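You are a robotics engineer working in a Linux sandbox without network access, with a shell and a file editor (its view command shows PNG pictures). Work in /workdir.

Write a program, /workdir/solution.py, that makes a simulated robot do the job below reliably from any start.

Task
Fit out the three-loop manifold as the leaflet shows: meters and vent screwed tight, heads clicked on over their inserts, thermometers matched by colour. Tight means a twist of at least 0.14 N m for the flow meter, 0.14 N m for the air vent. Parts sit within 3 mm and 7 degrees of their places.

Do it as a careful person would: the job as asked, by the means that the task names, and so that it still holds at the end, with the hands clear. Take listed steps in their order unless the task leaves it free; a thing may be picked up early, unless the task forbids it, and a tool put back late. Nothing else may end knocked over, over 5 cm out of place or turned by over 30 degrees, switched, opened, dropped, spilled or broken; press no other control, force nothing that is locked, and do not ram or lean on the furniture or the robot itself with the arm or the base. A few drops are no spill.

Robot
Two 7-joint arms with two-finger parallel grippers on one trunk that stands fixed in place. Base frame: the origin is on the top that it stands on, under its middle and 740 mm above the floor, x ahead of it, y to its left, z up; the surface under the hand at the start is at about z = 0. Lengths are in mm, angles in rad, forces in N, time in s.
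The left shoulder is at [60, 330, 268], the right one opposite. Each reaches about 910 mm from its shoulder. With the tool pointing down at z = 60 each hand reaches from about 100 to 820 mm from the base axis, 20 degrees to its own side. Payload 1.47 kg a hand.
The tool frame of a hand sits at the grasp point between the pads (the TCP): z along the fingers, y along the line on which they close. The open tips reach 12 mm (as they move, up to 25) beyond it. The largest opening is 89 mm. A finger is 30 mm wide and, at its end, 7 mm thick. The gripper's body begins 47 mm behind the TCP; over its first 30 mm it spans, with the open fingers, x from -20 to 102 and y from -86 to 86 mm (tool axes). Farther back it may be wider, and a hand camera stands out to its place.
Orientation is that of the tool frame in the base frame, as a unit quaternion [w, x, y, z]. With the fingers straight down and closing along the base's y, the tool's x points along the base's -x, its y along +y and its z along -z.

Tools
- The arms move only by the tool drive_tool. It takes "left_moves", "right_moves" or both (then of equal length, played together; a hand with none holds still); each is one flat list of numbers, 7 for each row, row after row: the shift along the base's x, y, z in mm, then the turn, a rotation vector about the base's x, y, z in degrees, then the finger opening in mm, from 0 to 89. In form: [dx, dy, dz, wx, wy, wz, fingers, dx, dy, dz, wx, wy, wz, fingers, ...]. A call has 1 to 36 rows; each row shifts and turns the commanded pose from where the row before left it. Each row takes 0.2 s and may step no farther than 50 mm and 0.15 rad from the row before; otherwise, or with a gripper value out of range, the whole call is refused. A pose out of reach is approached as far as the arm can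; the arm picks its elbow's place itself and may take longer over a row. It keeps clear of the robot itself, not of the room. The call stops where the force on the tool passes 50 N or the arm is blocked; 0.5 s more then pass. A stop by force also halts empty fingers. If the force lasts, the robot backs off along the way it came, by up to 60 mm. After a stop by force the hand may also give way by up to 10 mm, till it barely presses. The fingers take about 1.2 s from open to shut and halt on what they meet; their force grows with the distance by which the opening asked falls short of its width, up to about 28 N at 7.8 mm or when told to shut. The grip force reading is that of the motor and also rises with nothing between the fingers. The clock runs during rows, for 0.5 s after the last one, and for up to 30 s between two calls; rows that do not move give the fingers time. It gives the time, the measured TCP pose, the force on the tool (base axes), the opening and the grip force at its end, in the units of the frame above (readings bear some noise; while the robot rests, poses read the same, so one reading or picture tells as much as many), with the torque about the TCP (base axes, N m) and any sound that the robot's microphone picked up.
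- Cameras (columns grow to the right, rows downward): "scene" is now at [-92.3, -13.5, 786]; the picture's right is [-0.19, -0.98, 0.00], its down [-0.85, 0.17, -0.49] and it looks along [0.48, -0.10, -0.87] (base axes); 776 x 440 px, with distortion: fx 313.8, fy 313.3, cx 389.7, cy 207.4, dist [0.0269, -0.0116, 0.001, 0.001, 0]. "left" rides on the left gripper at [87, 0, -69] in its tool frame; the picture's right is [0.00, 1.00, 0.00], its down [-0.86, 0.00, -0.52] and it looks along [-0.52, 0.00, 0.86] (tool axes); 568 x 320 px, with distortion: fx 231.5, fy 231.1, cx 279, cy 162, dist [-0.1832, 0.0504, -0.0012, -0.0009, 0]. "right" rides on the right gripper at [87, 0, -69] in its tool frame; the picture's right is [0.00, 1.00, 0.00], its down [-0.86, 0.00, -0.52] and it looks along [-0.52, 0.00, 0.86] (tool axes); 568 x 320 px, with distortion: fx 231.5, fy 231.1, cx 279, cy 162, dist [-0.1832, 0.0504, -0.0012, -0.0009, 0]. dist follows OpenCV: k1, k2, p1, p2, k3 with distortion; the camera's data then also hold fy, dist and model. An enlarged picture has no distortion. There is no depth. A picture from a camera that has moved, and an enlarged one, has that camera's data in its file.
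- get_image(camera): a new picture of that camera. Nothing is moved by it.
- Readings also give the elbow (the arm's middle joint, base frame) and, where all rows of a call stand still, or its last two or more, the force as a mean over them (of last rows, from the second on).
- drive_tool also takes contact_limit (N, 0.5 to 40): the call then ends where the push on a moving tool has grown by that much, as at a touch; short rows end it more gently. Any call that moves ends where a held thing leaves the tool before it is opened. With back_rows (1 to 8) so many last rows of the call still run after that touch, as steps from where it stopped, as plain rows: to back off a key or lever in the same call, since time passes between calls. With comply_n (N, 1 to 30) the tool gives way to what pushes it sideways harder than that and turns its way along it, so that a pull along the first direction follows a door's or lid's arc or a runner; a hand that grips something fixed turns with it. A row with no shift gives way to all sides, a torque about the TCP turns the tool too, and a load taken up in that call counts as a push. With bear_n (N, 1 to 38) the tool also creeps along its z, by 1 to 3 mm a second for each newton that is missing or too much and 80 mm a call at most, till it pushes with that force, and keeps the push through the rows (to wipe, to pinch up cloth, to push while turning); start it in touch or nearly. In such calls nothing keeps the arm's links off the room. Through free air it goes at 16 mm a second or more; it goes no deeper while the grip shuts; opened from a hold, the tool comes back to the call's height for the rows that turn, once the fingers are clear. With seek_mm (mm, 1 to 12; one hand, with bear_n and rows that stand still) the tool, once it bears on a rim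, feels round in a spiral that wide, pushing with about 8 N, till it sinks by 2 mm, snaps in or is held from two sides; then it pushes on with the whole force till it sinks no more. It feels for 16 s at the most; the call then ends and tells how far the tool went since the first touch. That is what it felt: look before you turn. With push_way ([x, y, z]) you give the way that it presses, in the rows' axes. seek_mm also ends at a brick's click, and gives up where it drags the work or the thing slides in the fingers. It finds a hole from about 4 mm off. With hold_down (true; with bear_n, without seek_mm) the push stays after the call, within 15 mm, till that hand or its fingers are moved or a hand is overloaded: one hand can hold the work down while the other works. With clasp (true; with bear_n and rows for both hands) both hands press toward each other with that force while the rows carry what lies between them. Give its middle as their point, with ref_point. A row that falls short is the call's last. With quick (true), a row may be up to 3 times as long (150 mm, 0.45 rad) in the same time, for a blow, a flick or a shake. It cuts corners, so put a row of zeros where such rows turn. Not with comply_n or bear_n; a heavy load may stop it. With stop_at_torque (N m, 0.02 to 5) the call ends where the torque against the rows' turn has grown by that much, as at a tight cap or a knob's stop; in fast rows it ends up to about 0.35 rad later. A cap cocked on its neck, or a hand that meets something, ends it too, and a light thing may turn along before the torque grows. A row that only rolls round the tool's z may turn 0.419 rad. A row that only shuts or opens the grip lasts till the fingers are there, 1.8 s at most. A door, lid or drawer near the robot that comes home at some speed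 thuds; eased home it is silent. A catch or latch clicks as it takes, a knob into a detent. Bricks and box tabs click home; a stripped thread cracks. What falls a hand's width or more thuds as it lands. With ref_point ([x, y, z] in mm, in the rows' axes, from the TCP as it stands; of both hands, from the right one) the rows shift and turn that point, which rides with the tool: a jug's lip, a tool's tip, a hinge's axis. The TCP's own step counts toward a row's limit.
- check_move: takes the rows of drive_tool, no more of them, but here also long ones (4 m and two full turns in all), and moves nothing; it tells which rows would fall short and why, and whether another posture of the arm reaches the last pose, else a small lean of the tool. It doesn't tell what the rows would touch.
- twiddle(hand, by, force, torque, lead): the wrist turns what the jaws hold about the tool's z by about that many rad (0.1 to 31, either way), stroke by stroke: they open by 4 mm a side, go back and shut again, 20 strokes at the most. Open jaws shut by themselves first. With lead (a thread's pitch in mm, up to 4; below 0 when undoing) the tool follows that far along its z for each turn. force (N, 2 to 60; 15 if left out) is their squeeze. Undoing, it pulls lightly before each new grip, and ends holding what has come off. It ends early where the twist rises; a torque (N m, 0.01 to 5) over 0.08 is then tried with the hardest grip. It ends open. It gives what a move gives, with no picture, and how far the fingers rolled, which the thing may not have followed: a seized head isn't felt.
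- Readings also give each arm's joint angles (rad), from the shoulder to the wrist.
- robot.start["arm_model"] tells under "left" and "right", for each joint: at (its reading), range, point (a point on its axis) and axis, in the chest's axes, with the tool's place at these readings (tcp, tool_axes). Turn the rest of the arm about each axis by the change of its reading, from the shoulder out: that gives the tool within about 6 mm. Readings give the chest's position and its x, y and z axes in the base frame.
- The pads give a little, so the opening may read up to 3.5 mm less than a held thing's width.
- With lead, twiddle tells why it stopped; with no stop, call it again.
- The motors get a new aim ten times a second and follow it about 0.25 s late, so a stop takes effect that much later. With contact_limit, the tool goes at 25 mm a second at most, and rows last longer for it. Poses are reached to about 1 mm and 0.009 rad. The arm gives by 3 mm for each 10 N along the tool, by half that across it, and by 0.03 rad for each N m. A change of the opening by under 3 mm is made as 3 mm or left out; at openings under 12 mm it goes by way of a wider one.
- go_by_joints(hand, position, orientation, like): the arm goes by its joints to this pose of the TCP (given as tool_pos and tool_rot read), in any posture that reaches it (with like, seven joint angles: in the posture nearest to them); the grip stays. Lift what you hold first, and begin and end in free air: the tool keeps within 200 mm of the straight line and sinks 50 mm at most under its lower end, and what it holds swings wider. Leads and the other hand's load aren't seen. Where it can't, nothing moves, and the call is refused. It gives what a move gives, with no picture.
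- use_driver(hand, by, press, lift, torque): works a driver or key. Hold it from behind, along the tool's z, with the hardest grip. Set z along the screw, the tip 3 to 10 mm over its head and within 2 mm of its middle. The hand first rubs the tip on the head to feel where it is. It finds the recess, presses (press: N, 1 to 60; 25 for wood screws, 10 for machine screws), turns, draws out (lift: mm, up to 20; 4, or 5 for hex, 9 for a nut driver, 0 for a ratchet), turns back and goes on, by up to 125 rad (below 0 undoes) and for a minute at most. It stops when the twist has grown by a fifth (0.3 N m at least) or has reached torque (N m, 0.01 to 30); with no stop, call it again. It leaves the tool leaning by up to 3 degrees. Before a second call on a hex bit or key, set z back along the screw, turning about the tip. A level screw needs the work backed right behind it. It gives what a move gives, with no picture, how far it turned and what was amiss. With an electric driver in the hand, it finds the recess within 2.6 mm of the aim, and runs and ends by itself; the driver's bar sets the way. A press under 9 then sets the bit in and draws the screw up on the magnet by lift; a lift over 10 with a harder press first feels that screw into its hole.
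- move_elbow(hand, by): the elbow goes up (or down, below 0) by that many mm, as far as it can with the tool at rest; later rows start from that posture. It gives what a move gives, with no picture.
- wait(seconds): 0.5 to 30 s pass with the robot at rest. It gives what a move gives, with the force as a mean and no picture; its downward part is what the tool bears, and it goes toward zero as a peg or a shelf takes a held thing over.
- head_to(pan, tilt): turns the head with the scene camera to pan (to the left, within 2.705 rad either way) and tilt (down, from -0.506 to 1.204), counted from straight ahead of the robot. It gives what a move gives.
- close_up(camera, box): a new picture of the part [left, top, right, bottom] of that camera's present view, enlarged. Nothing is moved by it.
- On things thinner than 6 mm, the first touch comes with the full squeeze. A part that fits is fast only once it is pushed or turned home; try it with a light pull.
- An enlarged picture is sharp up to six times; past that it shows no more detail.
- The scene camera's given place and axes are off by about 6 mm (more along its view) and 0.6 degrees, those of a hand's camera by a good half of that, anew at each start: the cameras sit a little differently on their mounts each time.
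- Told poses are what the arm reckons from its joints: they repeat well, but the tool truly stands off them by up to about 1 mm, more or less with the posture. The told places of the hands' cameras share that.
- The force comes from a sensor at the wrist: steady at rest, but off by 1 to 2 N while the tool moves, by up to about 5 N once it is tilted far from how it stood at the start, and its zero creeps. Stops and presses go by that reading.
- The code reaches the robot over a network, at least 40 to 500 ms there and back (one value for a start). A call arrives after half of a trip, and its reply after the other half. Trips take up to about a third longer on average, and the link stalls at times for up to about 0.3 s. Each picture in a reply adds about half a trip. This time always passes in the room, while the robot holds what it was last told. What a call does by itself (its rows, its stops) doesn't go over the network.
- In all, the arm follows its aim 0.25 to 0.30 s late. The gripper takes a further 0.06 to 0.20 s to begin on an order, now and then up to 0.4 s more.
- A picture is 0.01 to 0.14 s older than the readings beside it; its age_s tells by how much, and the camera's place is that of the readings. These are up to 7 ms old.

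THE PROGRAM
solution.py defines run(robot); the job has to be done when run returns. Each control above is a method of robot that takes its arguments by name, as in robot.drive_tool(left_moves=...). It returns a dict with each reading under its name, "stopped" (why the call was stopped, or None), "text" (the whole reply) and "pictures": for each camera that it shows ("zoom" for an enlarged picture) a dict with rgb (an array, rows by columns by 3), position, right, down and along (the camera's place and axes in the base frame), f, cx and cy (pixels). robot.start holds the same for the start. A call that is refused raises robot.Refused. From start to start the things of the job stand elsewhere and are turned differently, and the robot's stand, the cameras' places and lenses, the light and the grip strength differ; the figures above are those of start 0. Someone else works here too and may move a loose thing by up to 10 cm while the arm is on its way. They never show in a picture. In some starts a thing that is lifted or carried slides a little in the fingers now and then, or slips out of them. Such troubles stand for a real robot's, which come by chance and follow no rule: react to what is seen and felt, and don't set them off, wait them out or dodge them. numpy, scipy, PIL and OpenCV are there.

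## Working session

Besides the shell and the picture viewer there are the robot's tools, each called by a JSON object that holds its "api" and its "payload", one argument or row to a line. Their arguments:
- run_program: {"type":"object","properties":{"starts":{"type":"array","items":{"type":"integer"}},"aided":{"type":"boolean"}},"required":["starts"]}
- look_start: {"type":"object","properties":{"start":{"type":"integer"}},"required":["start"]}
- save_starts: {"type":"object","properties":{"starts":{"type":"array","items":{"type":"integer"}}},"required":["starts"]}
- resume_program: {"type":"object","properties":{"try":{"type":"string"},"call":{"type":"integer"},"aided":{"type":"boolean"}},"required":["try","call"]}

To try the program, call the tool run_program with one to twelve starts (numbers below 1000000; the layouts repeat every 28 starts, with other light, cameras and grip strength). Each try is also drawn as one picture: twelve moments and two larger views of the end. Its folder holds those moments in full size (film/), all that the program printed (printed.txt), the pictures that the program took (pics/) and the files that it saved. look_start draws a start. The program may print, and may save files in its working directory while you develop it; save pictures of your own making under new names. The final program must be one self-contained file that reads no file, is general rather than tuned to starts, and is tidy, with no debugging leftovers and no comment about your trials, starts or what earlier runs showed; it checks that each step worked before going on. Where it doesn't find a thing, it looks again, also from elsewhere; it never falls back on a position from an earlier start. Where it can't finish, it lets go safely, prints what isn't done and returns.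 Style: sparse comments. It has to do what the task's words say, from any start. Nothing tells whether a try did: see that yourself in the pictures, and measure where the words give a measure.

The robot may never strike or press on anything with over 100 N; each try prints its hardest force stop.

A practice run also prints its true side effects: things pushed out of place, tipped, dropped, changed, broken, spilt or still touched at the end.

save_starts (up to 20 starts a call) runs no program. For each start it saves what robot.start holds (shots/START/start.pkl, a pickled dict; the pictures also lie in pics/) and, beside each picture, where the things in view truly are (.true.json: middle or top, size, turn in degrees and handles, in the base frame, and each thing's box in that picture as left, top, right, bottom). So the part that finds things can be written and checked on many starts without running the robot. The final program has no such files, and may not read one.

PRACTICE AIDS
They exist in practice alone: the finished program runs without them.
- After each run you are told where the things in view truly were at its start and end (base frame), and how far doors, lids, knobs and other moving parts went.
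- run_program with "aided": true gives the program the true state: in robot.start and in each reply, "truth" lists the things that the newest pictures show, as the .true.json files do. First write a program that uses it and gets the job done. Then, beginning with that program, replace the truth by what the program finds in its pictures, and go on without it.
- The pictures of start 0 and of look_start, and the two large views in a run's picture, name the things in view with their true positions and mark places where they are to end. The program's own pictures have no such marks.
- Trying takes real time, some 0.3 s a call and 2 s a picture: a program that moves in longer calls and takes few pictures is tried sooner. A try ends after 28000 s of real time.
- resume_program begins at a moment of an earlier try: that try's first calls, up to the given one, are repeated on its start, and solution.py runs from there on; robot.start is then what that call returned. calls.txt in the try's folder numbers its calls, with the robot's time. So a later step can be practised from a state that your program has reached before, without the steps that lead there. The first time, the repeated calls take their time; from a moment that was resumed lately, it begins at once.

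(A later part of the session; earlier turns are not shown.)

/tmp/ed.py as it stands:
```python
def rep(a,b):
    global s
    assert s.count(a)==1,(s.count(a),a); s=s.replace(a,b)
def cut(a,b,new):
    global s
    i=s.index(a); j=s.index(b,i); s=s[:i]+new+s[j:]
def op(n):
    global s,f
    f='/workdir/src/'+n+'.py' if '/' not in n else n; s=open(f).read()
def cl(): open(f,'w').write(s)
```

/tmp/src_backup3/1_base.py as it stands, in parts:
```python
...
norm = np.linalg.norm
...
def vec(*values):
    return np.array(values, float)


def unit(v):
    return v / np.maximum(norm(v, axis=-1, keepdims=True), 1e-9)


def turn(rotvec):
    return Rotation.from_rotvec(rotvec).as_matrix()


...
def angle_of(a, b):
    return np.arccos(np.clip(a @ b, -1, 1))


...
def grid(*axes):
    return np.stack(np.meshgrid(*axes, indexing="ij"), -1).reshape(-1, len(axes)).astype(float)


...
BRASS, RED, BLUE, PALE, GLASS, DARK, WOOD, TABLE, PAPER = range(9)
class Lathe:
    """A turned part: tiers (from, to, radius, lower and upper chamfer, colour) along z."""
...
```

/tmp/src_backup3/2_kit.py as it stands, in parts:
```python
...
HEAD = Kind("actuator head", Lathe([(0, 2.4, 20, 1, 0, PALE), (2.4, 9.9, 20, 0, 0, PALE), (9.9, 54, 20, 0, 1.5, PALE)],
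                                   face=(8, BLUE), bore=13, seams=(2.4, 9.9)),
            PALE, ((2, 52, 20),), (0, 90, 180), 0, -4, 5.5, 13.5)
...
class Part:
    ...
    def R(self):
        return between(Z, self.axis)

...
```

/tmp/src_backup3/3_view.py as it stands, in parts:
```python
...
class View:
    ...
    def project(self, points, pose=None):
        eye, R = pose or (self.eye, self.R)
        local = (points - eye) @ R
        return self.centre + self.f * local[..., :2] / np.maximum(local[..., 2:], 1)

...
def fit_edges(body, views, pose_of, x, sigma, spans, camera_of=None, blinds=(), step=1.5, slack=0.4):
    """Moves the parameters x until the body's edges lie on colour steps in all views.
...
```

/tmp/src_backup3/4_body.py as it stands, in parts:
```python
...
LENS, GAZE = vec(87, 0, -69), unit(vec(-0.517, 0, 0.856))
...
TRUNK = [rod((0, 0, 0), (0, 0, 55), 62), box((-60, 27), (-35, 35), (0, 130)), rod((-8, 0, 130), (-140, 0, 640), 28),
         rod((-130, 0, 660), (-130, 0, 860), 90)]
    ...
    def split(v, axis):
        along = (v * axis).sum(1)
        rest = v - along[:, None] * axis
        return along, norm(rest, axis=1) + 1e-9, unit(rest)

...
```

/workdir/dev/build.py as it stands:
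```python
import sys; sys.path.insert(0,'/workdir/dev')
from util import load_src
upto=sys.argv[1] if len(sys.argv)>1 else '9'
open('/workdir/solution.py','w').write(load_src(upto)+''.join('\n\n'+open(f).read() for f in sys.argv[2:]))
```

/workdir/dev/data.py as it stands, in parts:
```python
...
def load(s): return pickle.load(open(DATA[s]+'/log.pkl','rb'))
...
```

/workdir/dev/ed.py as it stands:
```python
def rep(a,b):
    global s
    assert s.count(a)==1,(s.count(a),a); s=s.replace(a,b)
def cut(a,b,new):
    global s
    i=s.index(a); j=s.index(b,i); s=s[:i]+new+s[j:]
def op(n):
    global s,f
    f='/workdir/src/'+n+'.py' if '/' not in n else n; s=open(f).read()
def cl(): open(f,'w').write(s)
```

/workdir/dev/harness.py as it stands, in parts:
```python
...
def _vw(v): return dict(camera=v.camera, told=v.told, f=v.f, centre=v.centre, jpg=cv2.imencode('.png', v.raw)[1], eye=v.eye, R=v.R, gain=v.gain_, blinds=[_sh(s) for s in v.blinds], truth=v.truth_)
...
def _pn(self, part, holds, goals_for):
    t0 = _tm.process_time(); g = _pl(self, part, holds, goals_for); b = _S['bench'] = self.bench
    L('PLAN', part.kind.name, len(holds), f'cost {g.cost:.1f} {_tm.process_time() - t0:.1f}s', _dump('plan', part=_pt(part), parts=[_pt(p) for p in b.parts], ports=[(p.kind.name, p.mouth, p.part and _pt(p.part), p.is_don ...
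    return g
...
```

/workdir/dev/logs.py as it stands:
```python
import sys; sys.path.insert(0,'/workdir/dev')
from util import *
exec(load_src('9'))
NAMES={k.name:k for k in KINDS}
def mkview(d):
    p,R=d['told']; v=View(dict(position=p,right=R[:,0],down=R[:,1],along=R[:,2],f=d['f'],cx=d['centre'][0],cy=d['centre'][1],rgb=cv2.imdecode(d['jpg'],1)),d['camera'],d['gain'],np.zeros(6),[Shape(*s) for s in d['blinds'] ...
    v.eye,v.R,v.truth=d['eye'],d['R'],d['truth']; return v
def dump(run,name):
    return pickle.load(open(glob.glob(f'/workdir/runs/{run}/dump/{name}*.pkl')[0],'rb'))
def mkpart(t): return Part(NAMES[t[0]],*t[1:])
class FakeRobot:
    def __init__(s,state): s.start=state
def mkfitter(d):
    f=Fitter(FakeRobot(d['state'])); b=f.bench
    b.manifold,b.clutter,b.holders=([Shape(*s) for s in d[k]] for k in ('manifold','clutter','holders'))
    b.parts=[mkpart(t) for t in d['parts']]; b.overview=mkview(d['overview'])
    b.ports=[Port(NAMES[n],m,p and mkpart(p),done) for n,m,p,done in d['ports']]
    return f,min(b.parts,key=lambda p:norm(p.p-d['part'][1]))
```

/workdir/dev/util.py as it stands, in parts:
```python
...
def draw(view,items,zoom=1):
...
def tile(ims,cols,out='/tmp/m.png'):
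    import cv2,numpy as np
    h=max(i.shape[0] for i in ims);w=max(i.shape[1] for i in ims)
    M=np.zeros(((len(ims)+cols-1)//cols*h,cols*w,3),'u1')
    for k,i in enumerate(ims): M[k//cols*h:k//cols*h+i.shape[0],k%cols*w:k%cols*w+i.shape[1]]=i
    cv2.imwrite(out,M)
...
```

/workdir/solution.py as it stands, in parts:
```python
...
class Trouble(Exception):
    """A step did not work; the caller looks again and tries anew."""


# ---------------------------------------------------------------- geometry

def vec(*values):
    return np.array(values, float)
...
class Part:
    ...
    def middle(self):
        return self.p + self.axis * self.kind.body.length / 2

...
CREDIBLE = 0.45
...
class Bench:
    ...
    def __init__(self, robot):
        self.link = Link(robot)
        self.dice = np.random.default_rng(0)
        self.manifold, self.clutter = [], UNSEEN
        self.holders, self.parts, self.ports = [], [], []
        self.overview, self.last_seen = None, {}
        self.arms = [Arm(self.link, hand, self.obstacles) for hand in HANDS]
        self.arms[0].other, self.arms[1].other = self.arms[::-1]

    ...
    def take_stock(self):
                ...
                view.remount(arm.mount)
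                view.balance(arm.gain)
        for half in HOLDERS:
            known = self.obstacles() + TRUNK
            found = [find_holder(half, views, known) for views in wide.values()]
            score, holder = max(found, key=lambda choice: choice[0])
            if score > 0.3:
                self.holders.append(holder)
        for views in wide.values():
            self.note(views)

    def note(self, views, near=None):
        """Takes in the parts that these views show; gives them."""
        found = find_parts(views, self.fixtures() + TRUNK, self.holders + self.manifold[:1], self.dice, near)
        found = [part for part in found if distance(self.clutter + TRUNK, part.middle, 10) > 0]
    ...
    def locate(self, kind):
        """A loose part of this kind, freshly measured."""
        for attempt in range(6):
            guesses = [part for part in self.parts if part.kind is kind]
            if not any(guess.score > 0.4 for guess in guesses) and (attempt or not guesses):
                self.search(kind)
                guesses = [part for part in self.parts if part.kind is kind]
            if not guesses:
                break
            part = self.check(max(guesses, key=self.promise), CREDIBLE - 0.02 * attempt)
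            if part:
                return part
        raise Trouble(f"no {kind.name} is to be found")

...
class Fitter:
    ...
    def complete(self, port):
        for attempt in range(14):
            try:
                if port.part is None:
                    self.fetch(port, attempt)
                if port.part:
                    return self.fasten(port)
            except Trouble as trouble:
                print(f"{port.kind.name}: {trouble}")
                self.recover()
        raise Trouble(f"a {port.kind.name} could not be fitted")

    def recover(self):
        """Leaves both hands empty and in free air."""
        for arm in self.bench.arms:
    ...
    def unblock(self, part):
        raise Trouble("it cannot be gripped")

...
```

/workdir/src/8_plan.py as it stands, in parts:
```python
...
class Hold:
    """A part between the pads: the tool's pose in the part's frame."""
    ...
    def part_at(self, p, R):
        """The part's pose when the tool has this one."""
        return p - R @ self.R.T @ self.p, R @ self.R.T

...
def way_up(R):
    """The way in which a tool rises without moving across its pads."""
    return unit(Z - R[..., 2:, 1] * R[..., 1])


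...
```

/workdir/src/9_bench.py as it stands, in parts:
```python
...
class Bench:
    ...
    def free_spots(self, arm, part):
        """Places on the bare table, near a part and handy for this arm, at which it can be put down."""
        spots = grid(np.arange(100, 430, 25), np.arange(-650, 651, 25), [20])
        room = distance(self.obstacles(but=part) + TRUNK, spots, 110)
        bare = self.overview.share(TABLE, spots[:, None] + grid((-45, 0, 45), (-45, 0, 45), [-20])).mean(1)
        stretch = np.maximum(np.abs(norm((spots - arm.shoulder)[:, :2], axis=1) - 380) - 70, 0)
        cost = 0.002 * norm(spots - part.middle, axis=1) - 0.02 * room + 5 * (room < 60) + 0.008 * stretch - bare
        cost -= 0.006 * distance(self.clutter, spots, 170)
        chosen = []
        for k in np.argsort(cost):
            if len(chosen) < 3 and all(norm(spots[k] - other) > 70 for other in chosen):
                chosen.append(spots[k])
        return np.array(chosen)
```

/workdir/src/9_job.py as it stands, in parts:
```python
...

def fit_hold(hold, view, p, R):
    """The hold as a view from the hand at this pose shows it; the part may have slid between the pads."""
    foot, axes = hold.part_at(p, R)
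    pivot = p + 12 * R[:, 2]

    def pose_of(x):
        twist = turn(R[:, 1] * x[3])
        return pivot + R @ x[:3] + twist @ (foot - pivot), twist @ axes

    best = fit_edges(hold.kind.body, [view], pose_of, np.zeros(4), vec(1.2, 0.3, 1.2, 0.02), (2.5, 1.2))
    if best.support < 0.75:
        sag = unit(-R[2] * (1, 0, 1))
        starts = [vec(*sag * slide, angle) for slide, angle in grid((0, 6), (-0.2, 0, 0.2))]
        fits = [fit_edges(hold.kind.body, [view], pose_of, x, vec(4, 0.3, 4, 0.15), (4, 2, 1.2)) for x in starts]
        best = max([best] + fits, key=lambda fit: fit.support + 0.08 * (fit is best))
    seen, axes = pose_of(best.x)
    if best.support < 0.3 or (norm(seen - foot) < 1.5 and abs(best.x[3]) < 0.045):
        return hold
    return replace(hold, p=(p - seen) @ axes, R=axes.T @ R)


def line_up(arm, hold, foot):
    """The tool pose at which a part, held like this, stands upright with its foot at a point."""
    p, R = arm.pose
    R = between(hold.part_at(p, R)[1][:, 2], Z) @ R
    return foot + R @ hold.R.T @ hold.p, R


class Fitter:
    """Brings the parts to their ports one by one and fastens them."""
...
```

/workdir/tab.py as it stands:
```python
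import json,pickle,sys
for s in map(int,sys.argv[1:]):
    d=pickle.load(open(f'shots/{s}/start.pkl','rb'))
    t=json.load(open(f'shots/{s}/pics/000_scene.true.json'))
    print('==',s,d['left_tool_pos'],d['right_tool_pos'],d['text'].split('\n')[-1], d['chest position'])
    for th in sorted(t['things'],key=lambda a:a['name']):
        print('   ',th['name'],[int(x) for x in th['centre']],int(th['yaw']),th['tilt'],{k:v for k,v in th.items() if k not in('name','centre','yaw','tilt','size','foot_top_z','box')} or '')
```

```bash
cd /workdir && cat > dev/evalhold.py <<'EOF'
exec(open('/workdir/dev/logs.py').read())
import re
from multiprocessing import Pool
def one(f):
    d=pickle.load(open(f,'rb')); v=mkview(d['view']); k=NAMES[d['hold'][0]]
    h=Hold(k,*d['hold'][1:]); p,R=d['p'],d['R']
    fits=[]; fe=fit_edges
    def spy(*a,**kw): r=fe(*a,**kw); fits.append(r); return r
    globals()['fit_edges']=spy
    t0=time.process_time()
    try: new=fit_hold(h,v,p,R)
    finally: globals()['fit_edges']=fe
    m=lambda h:h.part_at(p,R)[0]+h.part_at(p,R)[1][:,2]*k.body.length/2
    T=[t for t in v.truth if t['name']==k.name]
    if not T: return None
    t=min(T,key=lambda t:norm(m(h)-t['centre']))
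    return f,k.name,norm(m(h)-t['centre']),norm(m(new)-t['centre']) if new else -1,[round(x.support,2) for x in fits],time.process_time()-t0
fs=sorted(sum([glob.glob(f'/workdir/runs/{a}*/dump/hold*') for a in sys.argv[1:]],[]))
with Pool(2) as P: res=[r for r in P.map(one,fs) if r]
print(len(res),'mean t',np.mean([r[5] for r in res]))
for r in res:
    if r[2]>2.2 or r[3]>2.2 or r[3]<0 or max(r[4])<0.35: print(r[0][14:].replace('/dump',''),r[1],f'{r[2]:.1f} -> {r[3]:.1f}',r[4][0],max(r[4][:7]),max(r[4]))
EOF
cat > /tmp/e.py <<'EOF'
exec(open('/workdir/dev/ed.py').read())
op('9_job')
cut("    if best.support < 0.75:\n","    seen, axes = pose_of(best.x)","""    sag = unit(-R[2] * (1, 0, 1))
    for enough, slides in ((0.75, (0, 6)), (0.45, (12, 18, 24))):
        if best.support < enough:
            starts = [vec(*sag * slide, angle) for slide, angle in grid(slides, (-0.2, 0, 0.2))]
            fits = [fit_edges(hold.kind.body, [view], pose_of, x, vec(4, 0.3, 4, 0.15), (4, 2, 1.2)) for x in starts]
            best = max([best] + fits, key=lambda fit: fit.support + 0.08 * (fit is best))
""")
cl()
EOF
python3 /tmp/e.py; time python3 dev/evalhold.py 02
```

```text
354 mean t 0.161931918539548
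024_start0/hold_663_59.pkl actuator head 3.6 -> 3.6 0.23 0.3 0.3
024_start0/hold_708_63.pkl actuator head 0.6 -> 2.4 0.36 0.36 0.36
024_start0/hold_812_73.pkl red thermometer 4.8 -> 1.5 0.58 0.6 0.6
024_start1/hold_300_18.pkl flow meter 3.1 -> 1.6 0.48 0.57 0.57
024_start1/hold_563_39.pkl actuator head 2.8 -> 2.8 0.46 0.47 0.47
024_start1/hold_607_42.pkl actuator head 3.0 -> 2.0 0.36 0.56 0.56
024_start5/hold_211_16.pkl flow meter 2.6 -> 2.6 0.63 0.64 0.64
025_start2/hold_501_36.pkl valve insert 0.8 -> 3.5 0.43 0.59 0.59
025_start2/hold_510_37.pkl valve insert 3.7 -> 3.7 0.44 0.66 0.66
025_start21/hold_111_5.pkl flow meter 4.3 -> 1.1 0.33 0.46 0.46
025_start21/hold_205_15.pkl flow meter 2.4 -> 2.4 0.53 0.57 0.57
025_start21/hold_445_33.pkl valve insert 0.8 -> 7.2 0.44 0.52 0.56
025_start23/hold_248_16.pkl flow meter 1.0 -> 7.4 0.3 0.39 0.39
025_start23/hold_255_17.pkl flow meter 7.2 -> 7.2 0.31 0.34 0.34
025_start23/hold_365_25.pkl air vent 2.2 -> 3.0 0.5 0.58 0.58
025_start23/hold_553_38.pkl valve insert 0.7 -> 4.2 0.44 0.53 0.53
025_start23/hold_561_39.pkl valve insert 4.9 -> 4.9 0.57 0.57 0.57
025_start23/hold_743_51.pkl actuator head 0.9 -> 0.9 0.3 0.32 0.32
025_start3/hold_462_37.pkl valve insert 0.7 -> 3.6 0.39 0.56 0.56
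025_start3/hold_468_38.pkl valve insert 3.3 -> 3.3 0.4 0.56 0.56
025_start3/hold_534_41.pkl valve insert 0.9 -> 4.1 0.55 0.65 0.65
025_start3/hold_540_42.pkl valve insert 4.6 -> 4.6 0.6 0.64 0.64
025_start3/hold_690_62.pkl actuator head 16.1 -> 0.9 0.08 0.22 0.4
025_start3/hold_697_63.pkl actuator head 16.5 -> 2.0 0.09 0.26 0.47
025_start3/hold_703_64.pkl actuator head 16.4 -> 1.6 0.1 0.26 0.42
025_start3/hold_705_65.pkl actuator head 16.4 -> 1.8 0.09 0.25 0.41
025_start3/hold_707_66.pkl actuator head 16.1 -> 1.3 0.09 0.24 0.41
025_start3/hold_709_67.pkl actuator head 16.3 -> 1.2 0.1 0.24 0.5
025_start3/hold_809_75.pkl actuator head 1.7 -> 1.7 0.27 0.27 0.32
025_start3/hold_919_82.pkl blue thermometer 0.5 -> 2.2 0.31 0.33 0.33
025_start3/hold_925_83.pkl blue thermometer 2.3 -> 1.0 0.79 0.79 0.79
025_start4/hold_1008_108.pkl actuator head 3.6 -> 2.2 0.18 0.51 0.51
025_start4/hold_1014_109.pkl actuator head 2.7 -> 2.7 0.51 0.51 0.51
025_start4/hold_182_13.pkl flow meter 1.4 -> 1.4 0.33 0.33 0.33
025_start4/hold_667_49.pkl actuator head 1.4 -> 1.4 0.29 0.29 0.29
025_start6/hold_148_9.pkl flow meter 2.2 -> 1.2 0.53 0.54 0.54
025_start7/hold_582_40.pkl actuator head 1.3 -> 2.6 0.35 0.35 0.35
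real	0m34.197s
user	1m2.757s
sys	0m2.637s
```

```bash
cd /workdir && cat > dev/showhold.py <<'EOF'
exec(open('/workdir/dev/logs.py').read())
ims=[]
for a in sys.argv[1:]:
    run,name=a.split('/')
    d=dump(run,name); v=mkview(d['view']); k=NAMES[d['hold'][0]]
    h=Hold(k,*d['hold'][1:]); p,R=d['p'],d['R']; new=fit_hold(h,v,p,R)
    m=lambda h:h.part_at(p,R)[0]+h.part_at(p,R)[1][:,2]*k.body.length/2
    t=min([t for t in v.truth if t['name']==k.name],key=lambda t:norm(m(h)-t['centre']))
    print(a,'err before',((m(h)-t['centre'])@R).round(1),'after',((m(new)-t['centre'])@R).round(1),'base',(m(new)-t['centre']).round(1),'ang',round(np.degrees(angle_of(new.R[2],h.R[2])),1),'Ttilt',t['tilt'],'tilt',np.degrees(angle_of(h.part_at(p,R)[1][:,2],Z)).round())
    im=draw(v,[(k.body,*h.part_at(p,R),(0,255,0)),(k.body,*new.part_at(p,R),(0,0,255))],2)
    c=(v.project(m(h))*2).astype(int); x0=max(c[0]-200,0); y0=max(c[1]-200,0)
    ims.append(im[y0:y0+400,x0:x0+400])
tile(ims,3)
EOF
python3 dev/showhold.py 025_start2/hold_501 025_start21/hold_445 025_start23/hold_553 025_start3/hold_462 025_start3/hold_534 025_start23/hold_248
```

```text
025_start2/hold_501 err before [-0.2  0.8  0. ] after [-2.6  0.7  2.1] base [ 3.2 -1.4 -0.1] ang 1.1 Ttilt 0 tilt 0.0
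025_start21/hold_445 err before [ 0.3 -0.3 -0.7] after [-5.7 -0.2  4.5] base [-0.1  0.1 -7.2] ang 7.6 Ttilt 90 tilt 90.0
025_start23/hold_553 err before [ 0.6  0.1 -0.2] after [-2.9  0.3  3.1] base [-0.8  0.1 -4.1] ang 4.1 Ttilt 90 tilt 90.0
025_start3/hold_462 err before [ 0.2 -0.6  0.1] after [-2.6 -0.6  2.5] base [-2.8 -2.3 -0.4] ang 1.4 Ttilt 0 tilt 0.0
025_start3/hold_534 err before [ 0.4  0.  -0.7] after [-2.5  0.2  3.2] base [ 3.2 -0.2 -2.5] ang 4.2 Ttilt 67 tilt 67.0
025_start23/hold_248 err before [ 0.5  0.3 -0.8] after [ 4.3  0.2 -5.9] base [ 5.7 -3.4  3.2] ang 5.7 Ttilt 0 tilt 0.0
```

View /tmp/m.png

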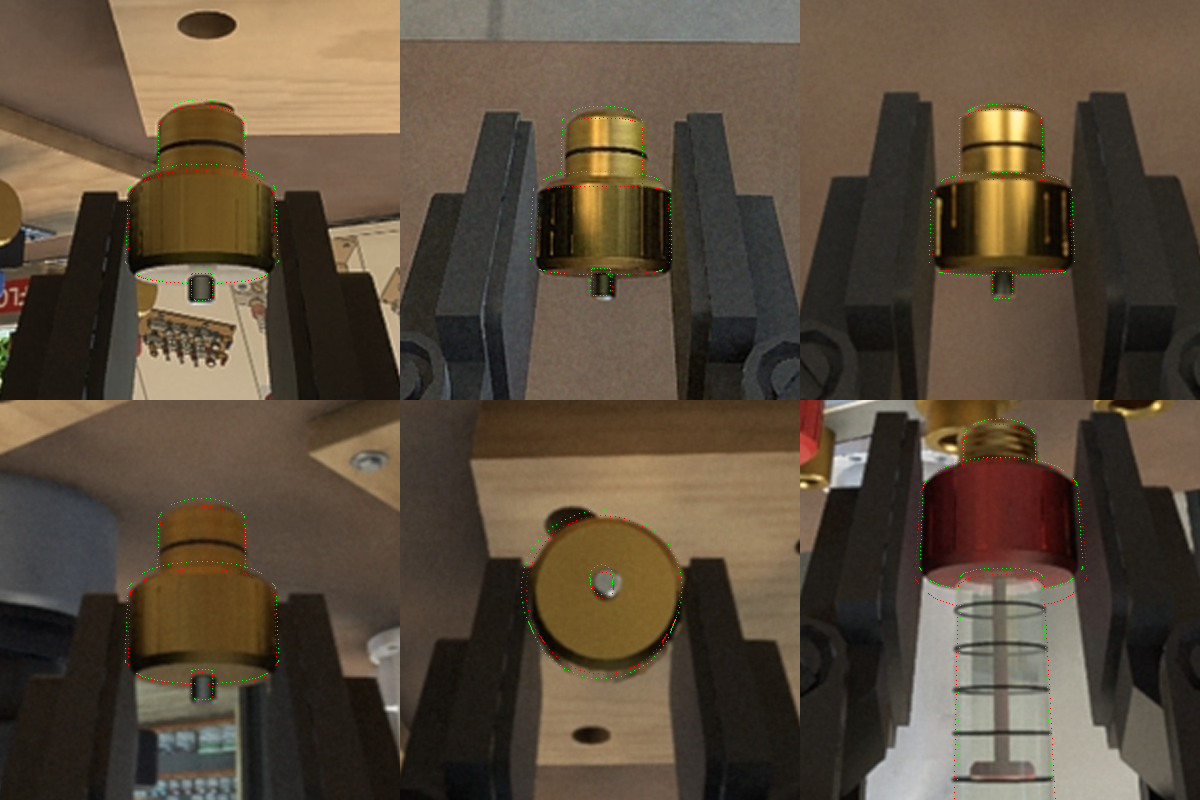

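```bash
cd /workdir && cat > /tmp/slides.py <<'EOF'
exec(open('/workdir/dev/logs.py').read())
for f in sorted(glob.glob('/workdir/runs/02*/dump/hold*')):
    d=pickle.load(open(f,'rb')); k=NAMES[d['hold'][0]]
    h=Hold(k,*d['hold'][1:]); p,R=d['p'],d['R']
    m=h.part_at(p,R)[0]+h.part_at(p,R)[1][:,2]*k.body.length/2
    T=[t for t in d['view']['truth'] if t['name']==k.name]
    if not T: continue
    t=min(T,key=lambda t:norm(m-t['centre']))
    e=t['centre']-m
    if norm(e)>1.9: print(f[14:].replace('/dump',''),k.name,'true shift base',e.round(1),'tool',(e@R).round(1),'tilt',np.degrees(angle_of(h.part_at(p,R)[1][:,2],Z)).round(),t['tilt'])
EOF
python3 /tmp/slides.py
```

```text
024_start0/hold_663_59.pkl actuator head true shift base [ 1.7 -2.9 -1.4] tool [-0.3  0.   3.6] tilt 0.0 3
024_start0/hold_812_73.pkl red thermometer true shift base [ 0.6 -0.2 -4.8] tool [-0.4 -0.5  4.8] tilt 0.0 0
024_start1/hold_152_8.pkl flow meter true shift base [-1.9  0.4  0.1] tool [-0.3 -1.9 -0.5] tilt 0.0 1
024_start1/hold_253_15.pkl flow meter true shift base [-2.   0.5 -0.3] tool [-0.6 -2.  -0.3] tilt 0.0 1
024_start1/hold_300_18.pkl flow meter true shift base [-1.2  0.6  2.8] tool [ 1.9  1.3 -2.1] tilt 89.0 82
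024_start1/hold_563_39.pkl actuator head true shift base [-2.5  0.6  1.2] tool [ 1.3 -2.5  0. ] tilt 0.0 0
024_start1/hold_607_42.pkl actuator head true shift base [ 0.5 -2.9  0.5] tool [ 3.  -0.1 -0.6] tilt 2.0 0
024_start1/hold_612_43.pkl actuator head true shift base [-1.1  1.6 -0.5] tool [-1.8  0.7  0.6] tilt 0.0 1
024_start1/hold_650_46.pkl actuator head true shift base [-1.1  1.6 -0.2] tool [ 1.7 -0.9  0.2] tilt 2.0 0
024_start22/hold_337_20.pkl air vent true shift base [ 0.7 -0.2 -1.9] tool [ 2.  -0.2  0.2] tilt 0.0 1
024_start5/hold_163_10.pkl flow meter true shift base [ 0.1 -0.5 -1.9] tool [0.1 0.5 1.9] tilt 90.0 92
024_start5/hold_211_16.pkl flow meter true shift base [ 0.4 -0.8 -2.4] tool [0.4 0.8 2.4] tilt 90.0 94
025_start2/hold_162_10.pkl flow meter true shift base [-0.2  1.4 -1.3] tool [1.8 0.1 0.5] tilt 89.0 96
025_start2/hold_510_37.pkl valve insert true shift base [ 0.8 -3.6 -0.1] tool [ 3.   0.1 -2.2] tilt 0.0 1
025_start21/hold_111_5.pkl flow meter true shift base [-3.5  0.3 -2.5] tool [-0.7 -0.3  4.2] tilt 0.0 7
025_start21/hold_205_15.pkl flow meter true shift base [-0.8  0.7  2.2] tool [-1.   0.3 -2.2] tilt 89.0 82
025_start23/hold_255_17.pkl flow meter true shift base [-1.9  5.9 -3.6] tool [-4.3  0.4  5.7] tilt 0.0 6
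025_start23/hold_365_25.pkl air vent true shift base [ 1.9 -0.4  1. ] tool [-0.  -0.1 -2.2] tilt 0.0 2
025_start23/hold_561_39.pkl valve insert true shift base [-0.1 -4.9 -0.1] tool [ 3.8  0.1 -3.2] tilt 0.0 5
025_start3/hold_468_38.pkl valve insert true shift base [3.2 0.6 0.4] tool [ 2.3  0.2 -2.3] tilt 0.0 1
025_start3/hold_540_42.pkl valve insert true shift base [0.4 1.1 4.5] tool [ 2.6 -0.4 -3.8] tilt 0.0 5
025_start3/hold_690_62.pkl actuator head true shift base [  0.3  -0.6 -16. ] tool [ 3.2 -0.2 15.7] tilt 1.0 0
025_start3/hold_697_63.pkl actuator head true shift base [ -0.   -0.4 -16.5] tool [ 3.9  0.2 16.1] tilt 0.0 1
025_start3/hold_703_64.pkl actuator head true shift base [ -0.2  -0.6 -16.4] tool [ 3.7 -0.1 16. ] tilt 1.0 2
025_start3/hold_705_65.pkl actuator head true shift base [ -0.2  -1.1 -16.3] tool [ 3.4  0.3 16. ] tilt 1.0 2
025_start3/hold_707_66.pkl actuator head true shift base [ -0.1  -0.9 -16. ] tool [ 3.6  0.3 15.6] tilt 1.0 2
025_start3/hold_709_67.pkl actuator head true shift base [  0.2  -0.2 -16.3] tool [ 4.3  0.2 15.7] tilt 1.0 1
025_start3/hold_925_83.pkl blue thermometer true shift base [-1.9 -0.5  1.2] tool [ 2.  -0.  -1.1] tilt 0.0 3
025_start4/hold_1008_108.pkl actuator head true shift base [ 1.3 -0.  -3.4] tool [ 3.  -0.3  2. ] tilt 0.0 2
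025_start4/hold_1014_109.pkl actuator head true shift base [-2.7  0.4 -0.3] tool [-1.9  0.3  1.9] tilt 0.0 0
025_start6/hold_148_9.pkl flow meter true shift base [ 0.2 -1.8 -1.3] tool [0.1 0.3 2.2] tilt 0.0 2
025_start9/hold_109_5.pkl flow meter true shift base [-0.5  0.1  2. ] tool [-1.7 -0.5 -1.1] tilt 0.0 0
```

```bash
cd /workdir && cat > dev/calib.py <<'EOF'
exec(open('/workdir/dev/logs.py').read())
Lathe.draw_sprites=lambda s:None
name=sys.argv[1]; k=NAMES[name]; D=[]
for f in sorted(glob.glob('/workdir/runs/02*/dump/hold*')):
    d=pickle.load(open(f,'rb'))
    if d['hold'][0]!=name: continue
    h=Hold(k,*d['hold'][1:]); p,R=d['p'],d['R']; foot,axes=h.part_at(p,R)
    m=foot+axes[:,2]*k.body.length/2
    T=[t for t in d['view']['truth'] if t['name']==k.name]
    if not T: continue
    t=min(T,key=lambda t:norm(m-t['centre']))
    if norm(t['centre']-m)<1.3 and abs(np.degrees(angle_of(axes[:,2],Z))-t['tilt'])<2: D.append((mkview(d['view']),foot,axes,R))
D=D[::max(1,len(D)//24)]
def score(tiers):
    body=Lathe(tiers,**extra); s=[]; dep=[]
    for v,foot,axes,R in D:
        f=fit_edges(body,[v],lambda x:(foot+R@x[:3],turn(R[:,1]*x[3])@axes),np.zeros(4),vec(.5,.3,.5,.02),(2,1.2))
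        s.append(f.support)
    return np.mean(s)
extra=dict(face=(8,BLUE),bore=13,seams=(2.4,9.9)) if k is HEAD else {}
tiers=[list(t) for t in k.body.tiers]; best=score(tiers); print(len(D),best)
moves=[[(i,2)] for i in range(len(tiers))]+[[(i,j)] for i in range(len(tiers)) for j in(3,4) if tiers[i][j]]+[[(i,1),(i+1,0)] for i in range(len(tiers)-1)]+[[(0,0)],[(len(tiers)-1,1)]]
if k is HEAD: moves=[[(i,2) for i in range(3)],[(0,3)],[(2,4)],[(2,1)]]
for step in (.4,.4,.2):
    for m in moves:
        for sg in(1,-1):
            while True:
                t=[list(x) for x in tiers]
                for i,j in m: t[i][j]=round(t[i][j]+sg*step*(.5 if j==2 else 1),2)
                if min(min(x[3:5]) for x in t)<0: break
                s=score(t)
                if s>best+.002: best,tiers=s,t
                else: break
    print(name,round(best,3),tiers,flush=True)
EOF
(timeout 550 python3 dev/calib.py "valve insert" > /tmp/c1 &  timeout 550 python3 dev/calib.py "flow meter" > /tmp/c2; wait); cat /tmp/c1 /tmp/c2
```

```text
35 0.608467444667053
valve insert 0.608 [[0, 12, 7, 1.2, 0, 0], [12, 26, 11.6, 1.5, 1.5, 0], [26, 30, 1.6, 0, 0.3, 3]]
valve insert 0.608 [[0, 12, 7, 1.2, 0, 0], [12, 26, 11.6, 1.5, 1.5, 0], [26, 30, 1.6, 0, 0.3, 3]]
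valve insert 0.608 [[0, 12, 7, 1.2, 0, 0], [12, 26, 11.6, 1.5, 1.5, 0], [26, 30, 1.6, 0, 0.3, 3]]
25 0.5399608677770575
flow meter 0.566 [[0, 10, 7.3, 1.4, 0, 0], [10, 27, 14, 1.5, 1.5, 1], [27, 62, 7.2, 0, 1.5, 4]]
flow meter 0.568 [[0, 10, 7.3, 1.4, 0, 0], [10, 27, 13.8, 1.5, 1.5, 1], [27, 62, 7.2, 0, 1.5, 4]]
flow meter 0.568 [[0, 10, 7.3, 1.4, 0, 0], [10, 27, 13.8, 1.5, 1.5, 1], [27, 62, 7.2, 0, 1.5, 4]]
```

```bash
cd /workdir && cat > /tmp/c.py <<'EOF'
import sys; sys.argv=['x','valve insert']
src=open('/workdir/dev/calib.py').read().split("moves=")[0]
exec(src)
for t in ([[0,12,7,1.2,0,0],[12,26,11.6,2.2,2.2,0],[26,30,1.6,0,.3,3]],[[0,12,7,1.2,0,0],[12,26,11.6,2.8,2.8,0],[26,30,1.6,0,.3,3]],[[0,12,7,1.2,0,0],[12,26,11.3,1.5,1.5,0],[26,30,1.6,0,.3,3]],[[0,12,7,1.2,0,0],[12,26,11.0,1.5,1.5,0],[26,30,1.6,0,.3,3]],[[0,12,6.7,1.2,0,0],[12,26,11.3,1.5,1.5,0],[26,30,1.6,0,.3,3]],[[0,12.8,7,1.2,0,0],[12.8,26,11.6,1.5,1.5,0],[26,30,1.6,0,.3,3]],[[0,12.8,7,1.2,0,0],[12.8,25.5,11.6,1.5,1.5,0],[25.5,30,1.6,0,.3,3]]):
    print(t,score(t))
EOF
python3 /tmp/c.py; grep -h "TAKE valve" -A12 runs/025_start*/log.txt | grep "drive.*gap" | grep -v "contact" | sed -E 's/.*gap ([0-9.]+).*/\1/' | sort -n | awk '$1<26 && $1>15' | tr '\n' ' '
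```

```text
35 0.608467444667053
[[0, 12, 7, 1.2, 0, 0], [12, 26, 11.6, 2.2, 2.2, 0], [26, 30, 1.6, 0, 0.3, 3]] 0.5835340654052869
[[0, 12, 7, 1.2, 0, 0], [12, 26, 11.6, 2.8, 2.8, 0], [26, 30, 1.6, 0, 0.3, 3]] 0.5176177045281827
[[0, 12, 7, 1.2, 0, 0], [12, 26, 11.3, 1.5, 1.5, 0], [26, 30, 1.6, 0, 0.3, 3]] 0.5998472051048137
[[0, 12, 7, 1.2, 0, 0], [12, 26, 11.0, 1.5, 1.5, 0], [26, 30, 1.6, 0, 0.3, 3]] 0.5767594356920361
[[0, 12, 6.7, 1.2, 0, 0], [12, 26, 11.3, 1.5, 1.5, 0], [26, 30, 1.6, 0, 0.3, 3]] 0.6032826944011892
[[0, 12.8, 7, 1.2, 0, 0], [12.8, 26, 11.6, 1.5, 1.5, 0], [26, 30, 1.6, 0, 0.3, 3]] 0.5665020889947634
[[0, 12.8, 7, 1.2, 0, 0], [12.8, 25.5, 11.6, 1.5, 1.5, 0], [25.5, 30, 1.6, 0, 0.3, 3]] 0.5521883839238466
22.2 22.3 22.4 22.4 22.4 22.6 22.6 22.7 22.8 22.8 22.8 22.8 22.8 22.8 22.8 22.8 22.8 22.8 22.9 22.9 
```

```bash
cd /workdir && cat > /tmp/e.py <<'EOF'
exec(open('/workdir/dev/ed.py').read())
op('9_job')
cut("def fit_hold(","def line_up(",'''def fit_hold(hold, view, p, R):
    """The hold as a view from the hand at this pose shows it; the part may have slid down between the pads.

    Fitted are its slide, its shifts across and along the pads, its twist, and the error of the camera's depth.
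    """
    foot, axes = hold.part_at(p, R)
    pivot, sag = p + 12 * R[:, 2], -way_up(R)
    ways = np.stack([sag, R[:, 1], np.cross(sag, R[:, 1]), np.zeros(3), R @ GAZE], 1)

    def pose_of(x):
        twist = turn(R[:, 1] * x[3])
        return pivot + ways @ x + twist @ (foot - pivot), twist @ axes

    def fit_from(x, sigma, spans):
        return fit_edges(hold.kind.body, [view], pose_of, x, sigma, spans)

    best = fit_from(np.zeros(5), vec(1.2, 0.3, 1.0, 0.02, 2.5), (2.5, 1.2))
    for enough, slides in ((0.75, (0, 6)), (0.45, (12, 18, 24))):
        if best.support < enough:
            fits = [fit_from(vec(slide, 0, 0, angle, 0), vec(4, 0.3, 1.2, 0.15, 2.5), (4, 2, 1.2))
                    for slide, angle in grid(slides, (-0.2, 0, 0.2))]
            best = max([best] + fits, key=lambda fit: fit.support + 0.08 * (fit is best))
    seen, axes = pose_of(best.x * (1, 1, 1, 1, 0))
    if best.support < 0.3 or (norm(seen - foot) < 1.5 and abs(best.x[3]) < 0.045):
        return hold
    return replace(hold, p=(p - seen) @ axes, R=axes.T @ R)


''')
cl()
EOF
python3 /tmp/e.py; time python3 dev/evalhold.py 02
```

```text
354 mean t 0.16521453956779666
024_start0/hold_663_59.pkl actuator head 3.6 -> 3.6 0.29 0.29 0.29
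024_start0/hold_812_73.pkl red thermometer 4.8 -> 4.8 0.59 0.6 0.6
024_start1/hold_300_18.pkl flow meter 3.1 -> 2.5 0.48 0.56 0.56
024_start1/hold_563_39.pkl actuator head 2.8 -> 2.8 0.46 0.47 0.47
024_start1/hold_607_42.pkl actuator head 3.0 -> 3.8 0.36 0.56 0.56
024_start5/hold_211_16.pkl flow meter 2.6 -> 2.6 0.63 0.64 0.64
025_start2/hold_510_37.pkl valve insert 3.7 -> 3.7 0.45 0.65 0.65
025_start21/hold_111_5.pkl flow meter 4.3 -> 4.3 0.32 0.46 0.46
025_start21/hold_205_15.pkl flow meter 2.4 -> 2.4 0.53 0.57 0.57
025_start21/hold_445_33.pkl valve insert 0.8 -> 6.5 0.45 0.55 0.55
025_start23/hold_255_17.pkl flow meter 7.2 -> 7.2 0.3 0.32 0.32
025_start23/hold_553_38.pkl valve insert 0.7 -> 3.7 0.43 0.54 0.54
025_start23/hold_561_39.pkl valve insert 4.9 -> 4.9 0.56 0.58 0.58
025_start23/hold_743_51.pkl actuator head 0.9 -> 0.9 0.31 0.32 0.32
025_start3/hold_468_38.pkl valve insert 3.3 -> 3.3 0.41 0.57 0.57
025_start3/hold_540_42.pkl valve insert 4.6 -> 4.6 0.6 0.65 0.65
025_start3/hold_690_62.pkl actuator head 16.1 -> 1.1 0.08 0.22 0.4
025_start3/hold_697_63.pkl actuator head 16.5 -> 1.7 0.09 0.26 0.47
025_start3/hold_703_64.pkl actuator head 16.4 -> 1.2 0.09 0.25 0.42
025_start3/hold_705_65.pkl actuator head 16.4 -> 1.6 0.09 0.25 0.41
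025_start3/hold_707_66.pkl actuator head 16.1 -> 1.5 0.09 0.24 0.41
025_start3/hold_709_67.pkl actuator head 16.3 -> 0.8 0.1 0.24 0.5
025_start3/hold_809_75.pkl actuator head 1.7 -> 1.7 0.27 0.28 0.32
025_start3/hold_919_82.pkl blue thermometer 0.5 -> 1.8 0.31 0.33 0.33
025_start3/hold_925_83.pkl blue thermometer 2.3 -> 1.6 0.79 0.79 0.79
025_start4/hold_1008_108.pkl actuator head 3.6 -> 0.8 0.18 0.51 0.51
025_start4/hold_1014_109.pkl actuator head 2.7 -> 2.7 0.51 0.51 0.51
025_start4/hold_182_13.pkl flow meter 1.4 -> 1.4 0.33 0.33 0.33
025_start4/hold_667_49.pkl actuator head 1.4 -> 1.4 0.29 0.29 0.29
025_start6/hold_148_9.pkl flow meter 2.2 -> 2.0 0.53 0.53 0.53
025_start7/hold_571_39.pkl actuator head 0.7 -> 2.5 0.39 0.53 0.53
real	0m33.777s
user	1m3.895s
sys	0m2.516s
```

```bash
cd /workdir && cat > /tmp/e.py <<'EOF'
exec(open('/workdir/dev/ed.py').read())
op('9_job')
rep("key=lambda fit: fit.support + 0.08 * (fit is best))","key=lambda fit: fit.support + 0.07 * (fit is best) - 0.011 * abs(fit.x[0]))")
rep("vec(1.2, 0.3, 1.0, 0.02, 2.5)","vec(1.2, 0.3, 1.0, 0.02, 2)")
rep("vec(4, 0.3, 1.2, 0.15, 2.5)","vec(4, 0.3, 1.5, 0.15, 2)")
cl()
op('9_bench')
rep("""        spots = grid(np.arange(100, 430, 25), np.arange(-650, 651, 25), [20])
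""","""        ys = [thing.centre[1] for thing in self.holders + self.manifold + TRUNK]
        spots = grid(np.arange(100, 430, 25), np.arange(min(ys), max(ys), 25), [20])
""")
cl()
EOF
python3 /tmp/e.py; time python3 dev/evalhold.py 02 | grep -v "start3/hold_[67]"; python3 tab.py 6 10 11 | head -70
```

```text
354 mean t 0.17356575818079106
024_start0/hold_663_59.pkl actuator head 3.6 -> 3.6 0.29 0.29 0.29
024_start0/hold_812_73.pkl red thermometer 4.8 -> 4.8 0.59 0.6 0.6
024_start1/hold_300_18.pkl flow meter 3.1 -> 2.6 0.48 0.56 0.56
024_start1/hold_563_39.pkl actuator head 2.8 -> 2.8 0.46 0.47 0.47
024_start1/hold_607_42.pkl actuator head 3.0 -> 2.2 0.36 0.56 0.56
024_start5/hold_211_16.pkl flow meter 2.6 -> 2.6 0.63 0.64 0.64
025_start2/hold_510_37.pkl valve insert 3.7 -> 3.7 0.44 0.65 0.65
025_start21/hold_111_5.pkl flow meter 4.3 -> 1.9 0.32 0.46 0.46
025_start21/hold_205_15.pkl flow meter 2.4 -> 2.4 0.53 0.57 0.57
025_start23/hold_255_17.pkl flow meter 7.2 -> 7.2 0.31 0.32 0.32
025_start23/hold_365_25.pkl air vent 2.2 -> 2.5 0.5 0.6 0.6
025_start23/hold_561_39.pkl valve insert 4.9 -> 4.9 0.56 0.59 0.59
025_start23/hold_743_51.pkl actuator head 0.9 -> 0.9 0.31 0.33 0.33
025_start3/hold_468_38.pkl valve insert 3.3 -> 3.3 0.41 0.56 0.56
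025_start3/hold_540_42.pkl valve insert 4.6 -> 4.6 0.61 0.65 0.65
025_start3/hold_809_75.pkl actuator head 1.7 -> 1.7 0.27 0.27 0.32
025_start3/hold_919_82.pkl blue thermometer 0.5 -> 1.8 0.31 0.33 0.33
025_start3/hold_925_83.pkl blue thermometer 2.3 -> 1.5 0.79 0.79 0.79
025_start4/hold_1008_108.pkl actuator head 3.6 -> 0.5 0.18 0.51 0.51
025_start4/hold_1014_109.pkl actuator head 2.7 -> 2.7 0.51 0.51 0.51
025_start4/hold_182_13.pkl flow meter 1.4 -> 1.4 0.33 0.33 0.33
025_start4/hold_667_49.pkl actuator head 1.4 -> 1.4 0.29 0.29 0.29
025_start6/hold_148_9.pkl flow meter 2.2 -> 1.8 0.52 0.53 0.53
025_start7/hold_571_39.pkl actuator head 0.7 -> 2.2 0.39 0.53 0.53
== 6 [316.3, -51.6, 387.0] [68.2, -730.4, 293.7] head pan, tilt: [-0.387, 1.117] [-0.2, -0.1, 268.0]
    actuator head [367, -657, 20] 88 90 
    actuator head [274, -668, 27] -72 0 
    actuator head [65, -640, 20] -149 90 
    air vent [358, -502, 16] 95 90 
    blue thermometer [190, 180, 22] -90 0 
    flow meter [116, -476, 14] 0 90 
    flow meter [241, -489, 14] -98 90 
    flow meter [285, -483, 14] -178 90 
    manifold leaflet [530, -205, 133] -109 0 
    meter holder [260, -545, 12] -90 0 
    red thermometer [270, 180, 22] -90 0 
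    valve holder [240, 150, 12] -90 0 
    valve insert [122, 150, 15] -89 0 
    valve insert [208, 8, 15] 83 0 
    valve insert [345, 109, 15] -84 0 
== 10 [389.0, -47.9, 313.5] [68.5, -730.7, 315.1] head pan, tilt: [-0.574, 1.11] [-0.2, -0.1, 268.1]
    actuator head [355, -639, 20] 155 90 
    actuator head [255, -668, 20] 141 90 
    actuator head [43, -652, 20] -102 90 
    air vent [376, -448, 16] 42 90 
    blue thermometer [148, 172, 18] -138 0 
    flow meter [157, -478, 14] -94 90 
    flow meter [241, -496, 14] -64 90 
    flow meter [335, -502, 14] -70 90 
    manifold leaflet [570, -82, 133] -87 0 
    meter holder [260, -545, 12] -90 0 
    red thermometer [303, 258, 13] -121 50 
    staple carton [520, 250, 35] -78 0 
    valve holder [301, 178, 12] -106 0 
    valve insert [160, 69, 15] 10 0 
    valve insert [231, 71, 15] -15 0 
    valve insert [408, 85, 11] 73 90 
== 11 [68.4, 730.4, 374.2] [390.1, 29.9, 362.9] head pan, tilt: [0.182, 1.051] [0.1, -0.1, 267.8]
    actuator head [378, -399, 20] 176 90 
    actuator head [262, -354, 20] 2 90 
    actuator head [187, -237, 20] 90 90 
    air vent [396, -282, 16] -158 90 
    blue thermometer [142, 485, 20] -87 90 
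    flow meter [160, -110, 14] 49 90 
    flow meter [314, -181, 14] -30 90 
    flow meter [332, -120, 45] -89 0 
    manifold leaflet [638, 157, 133] -95 0 
    meter holder [304, -120, 12] -89 0 
    red thermometer [292, 589, 18] -16 0 
    valve insert [268, 385, 15] 70 0 
    valve insert [259, 452, 27] -90 0 
    valve insert [407, 432, 15] 51 0 
real	0m36.524s
user	1m7.079s
sys	0m2.734s
```

```bash
cd /workdir && cat > /tmp/e.py <<'EOF'
exec(open('/workdir/dev/ed.py').read())
op('9_bench')
rep("""        ys = [thing.centre[1] for thing in self.holders + self.manifold + TRUNK]
        spots = grid(np.arange(100, 430, 25), np.arange(min(ys), max(ys), 25), [20])
""","""        spots = grid(np.arange(100, 430, 25), np.arange(*self.span, 25), [20])
""")
rep("""        for views in wide.values():
            self.note(views)
""","""        for views in wide.values():
            self.note(views)
        ys = [shape.centre[1] for shape in self.holders + self.manifold + TRUNK]
        ys += [part.middle[1] for part in self.parts if part.score > CREDIBLE]
        self.span = min(ys) + 40, max(ys) - 40
""")
rep("self.overview, self.last_seen = None, {}","self.overview, self.span, self.last_seen = None, None, {}")
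rep('raise Trouble(f"no {kind.name} is to be found")','raise Impasse(f"no {kind.name} is to be found")')
cl()
op('1_base')
rep('''tries anew."""
''','''tries anew."""


class Impasse(Trouble):
    """A trouble that trying anew is unlikely to mend."""
''')
cl()
op('9_job')
rep("""        for attempt in range(14):
            try:""","""        impasses = 0
        for attempt in range(16):
            try:""")
rep("""                self.recover()
        raise Trouble(f"a {port.kind.name} could not be fitted")""","""                self.recover()
                impasses += isinstance(trouble, Impasse)
                if impasses == 3:
                    break
        raise Trouble(f"the {port.kind.name} could not be fitted")""")
rep('raise Trouble("it cannot be gripped")','raise Impasse("it cannot be gripped")')
cl()
op('/workdir/dev/logs.py')
rep("    return f,min(","    ys=[s.centre[1] for s in b.holders+b.manifold+TRUNK]+[p.middle[1] for p in b.parts]; b.span=d.get('span') or (min(ys)+40,max(ys)-40)\n    return f,min(")
cl()
op('/workdir/dev/harness.py')
rep("overview=_vw(b.overview),","overview=_vw(b.overview), span=b.span,")
cl()
EOF
python3 /tmp/e.py; python3 dev/build.py 9 dev/harness.py && python3 -c "import ast;ast.parse(open('solution.py').read())"
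```

```text
(no output)
```

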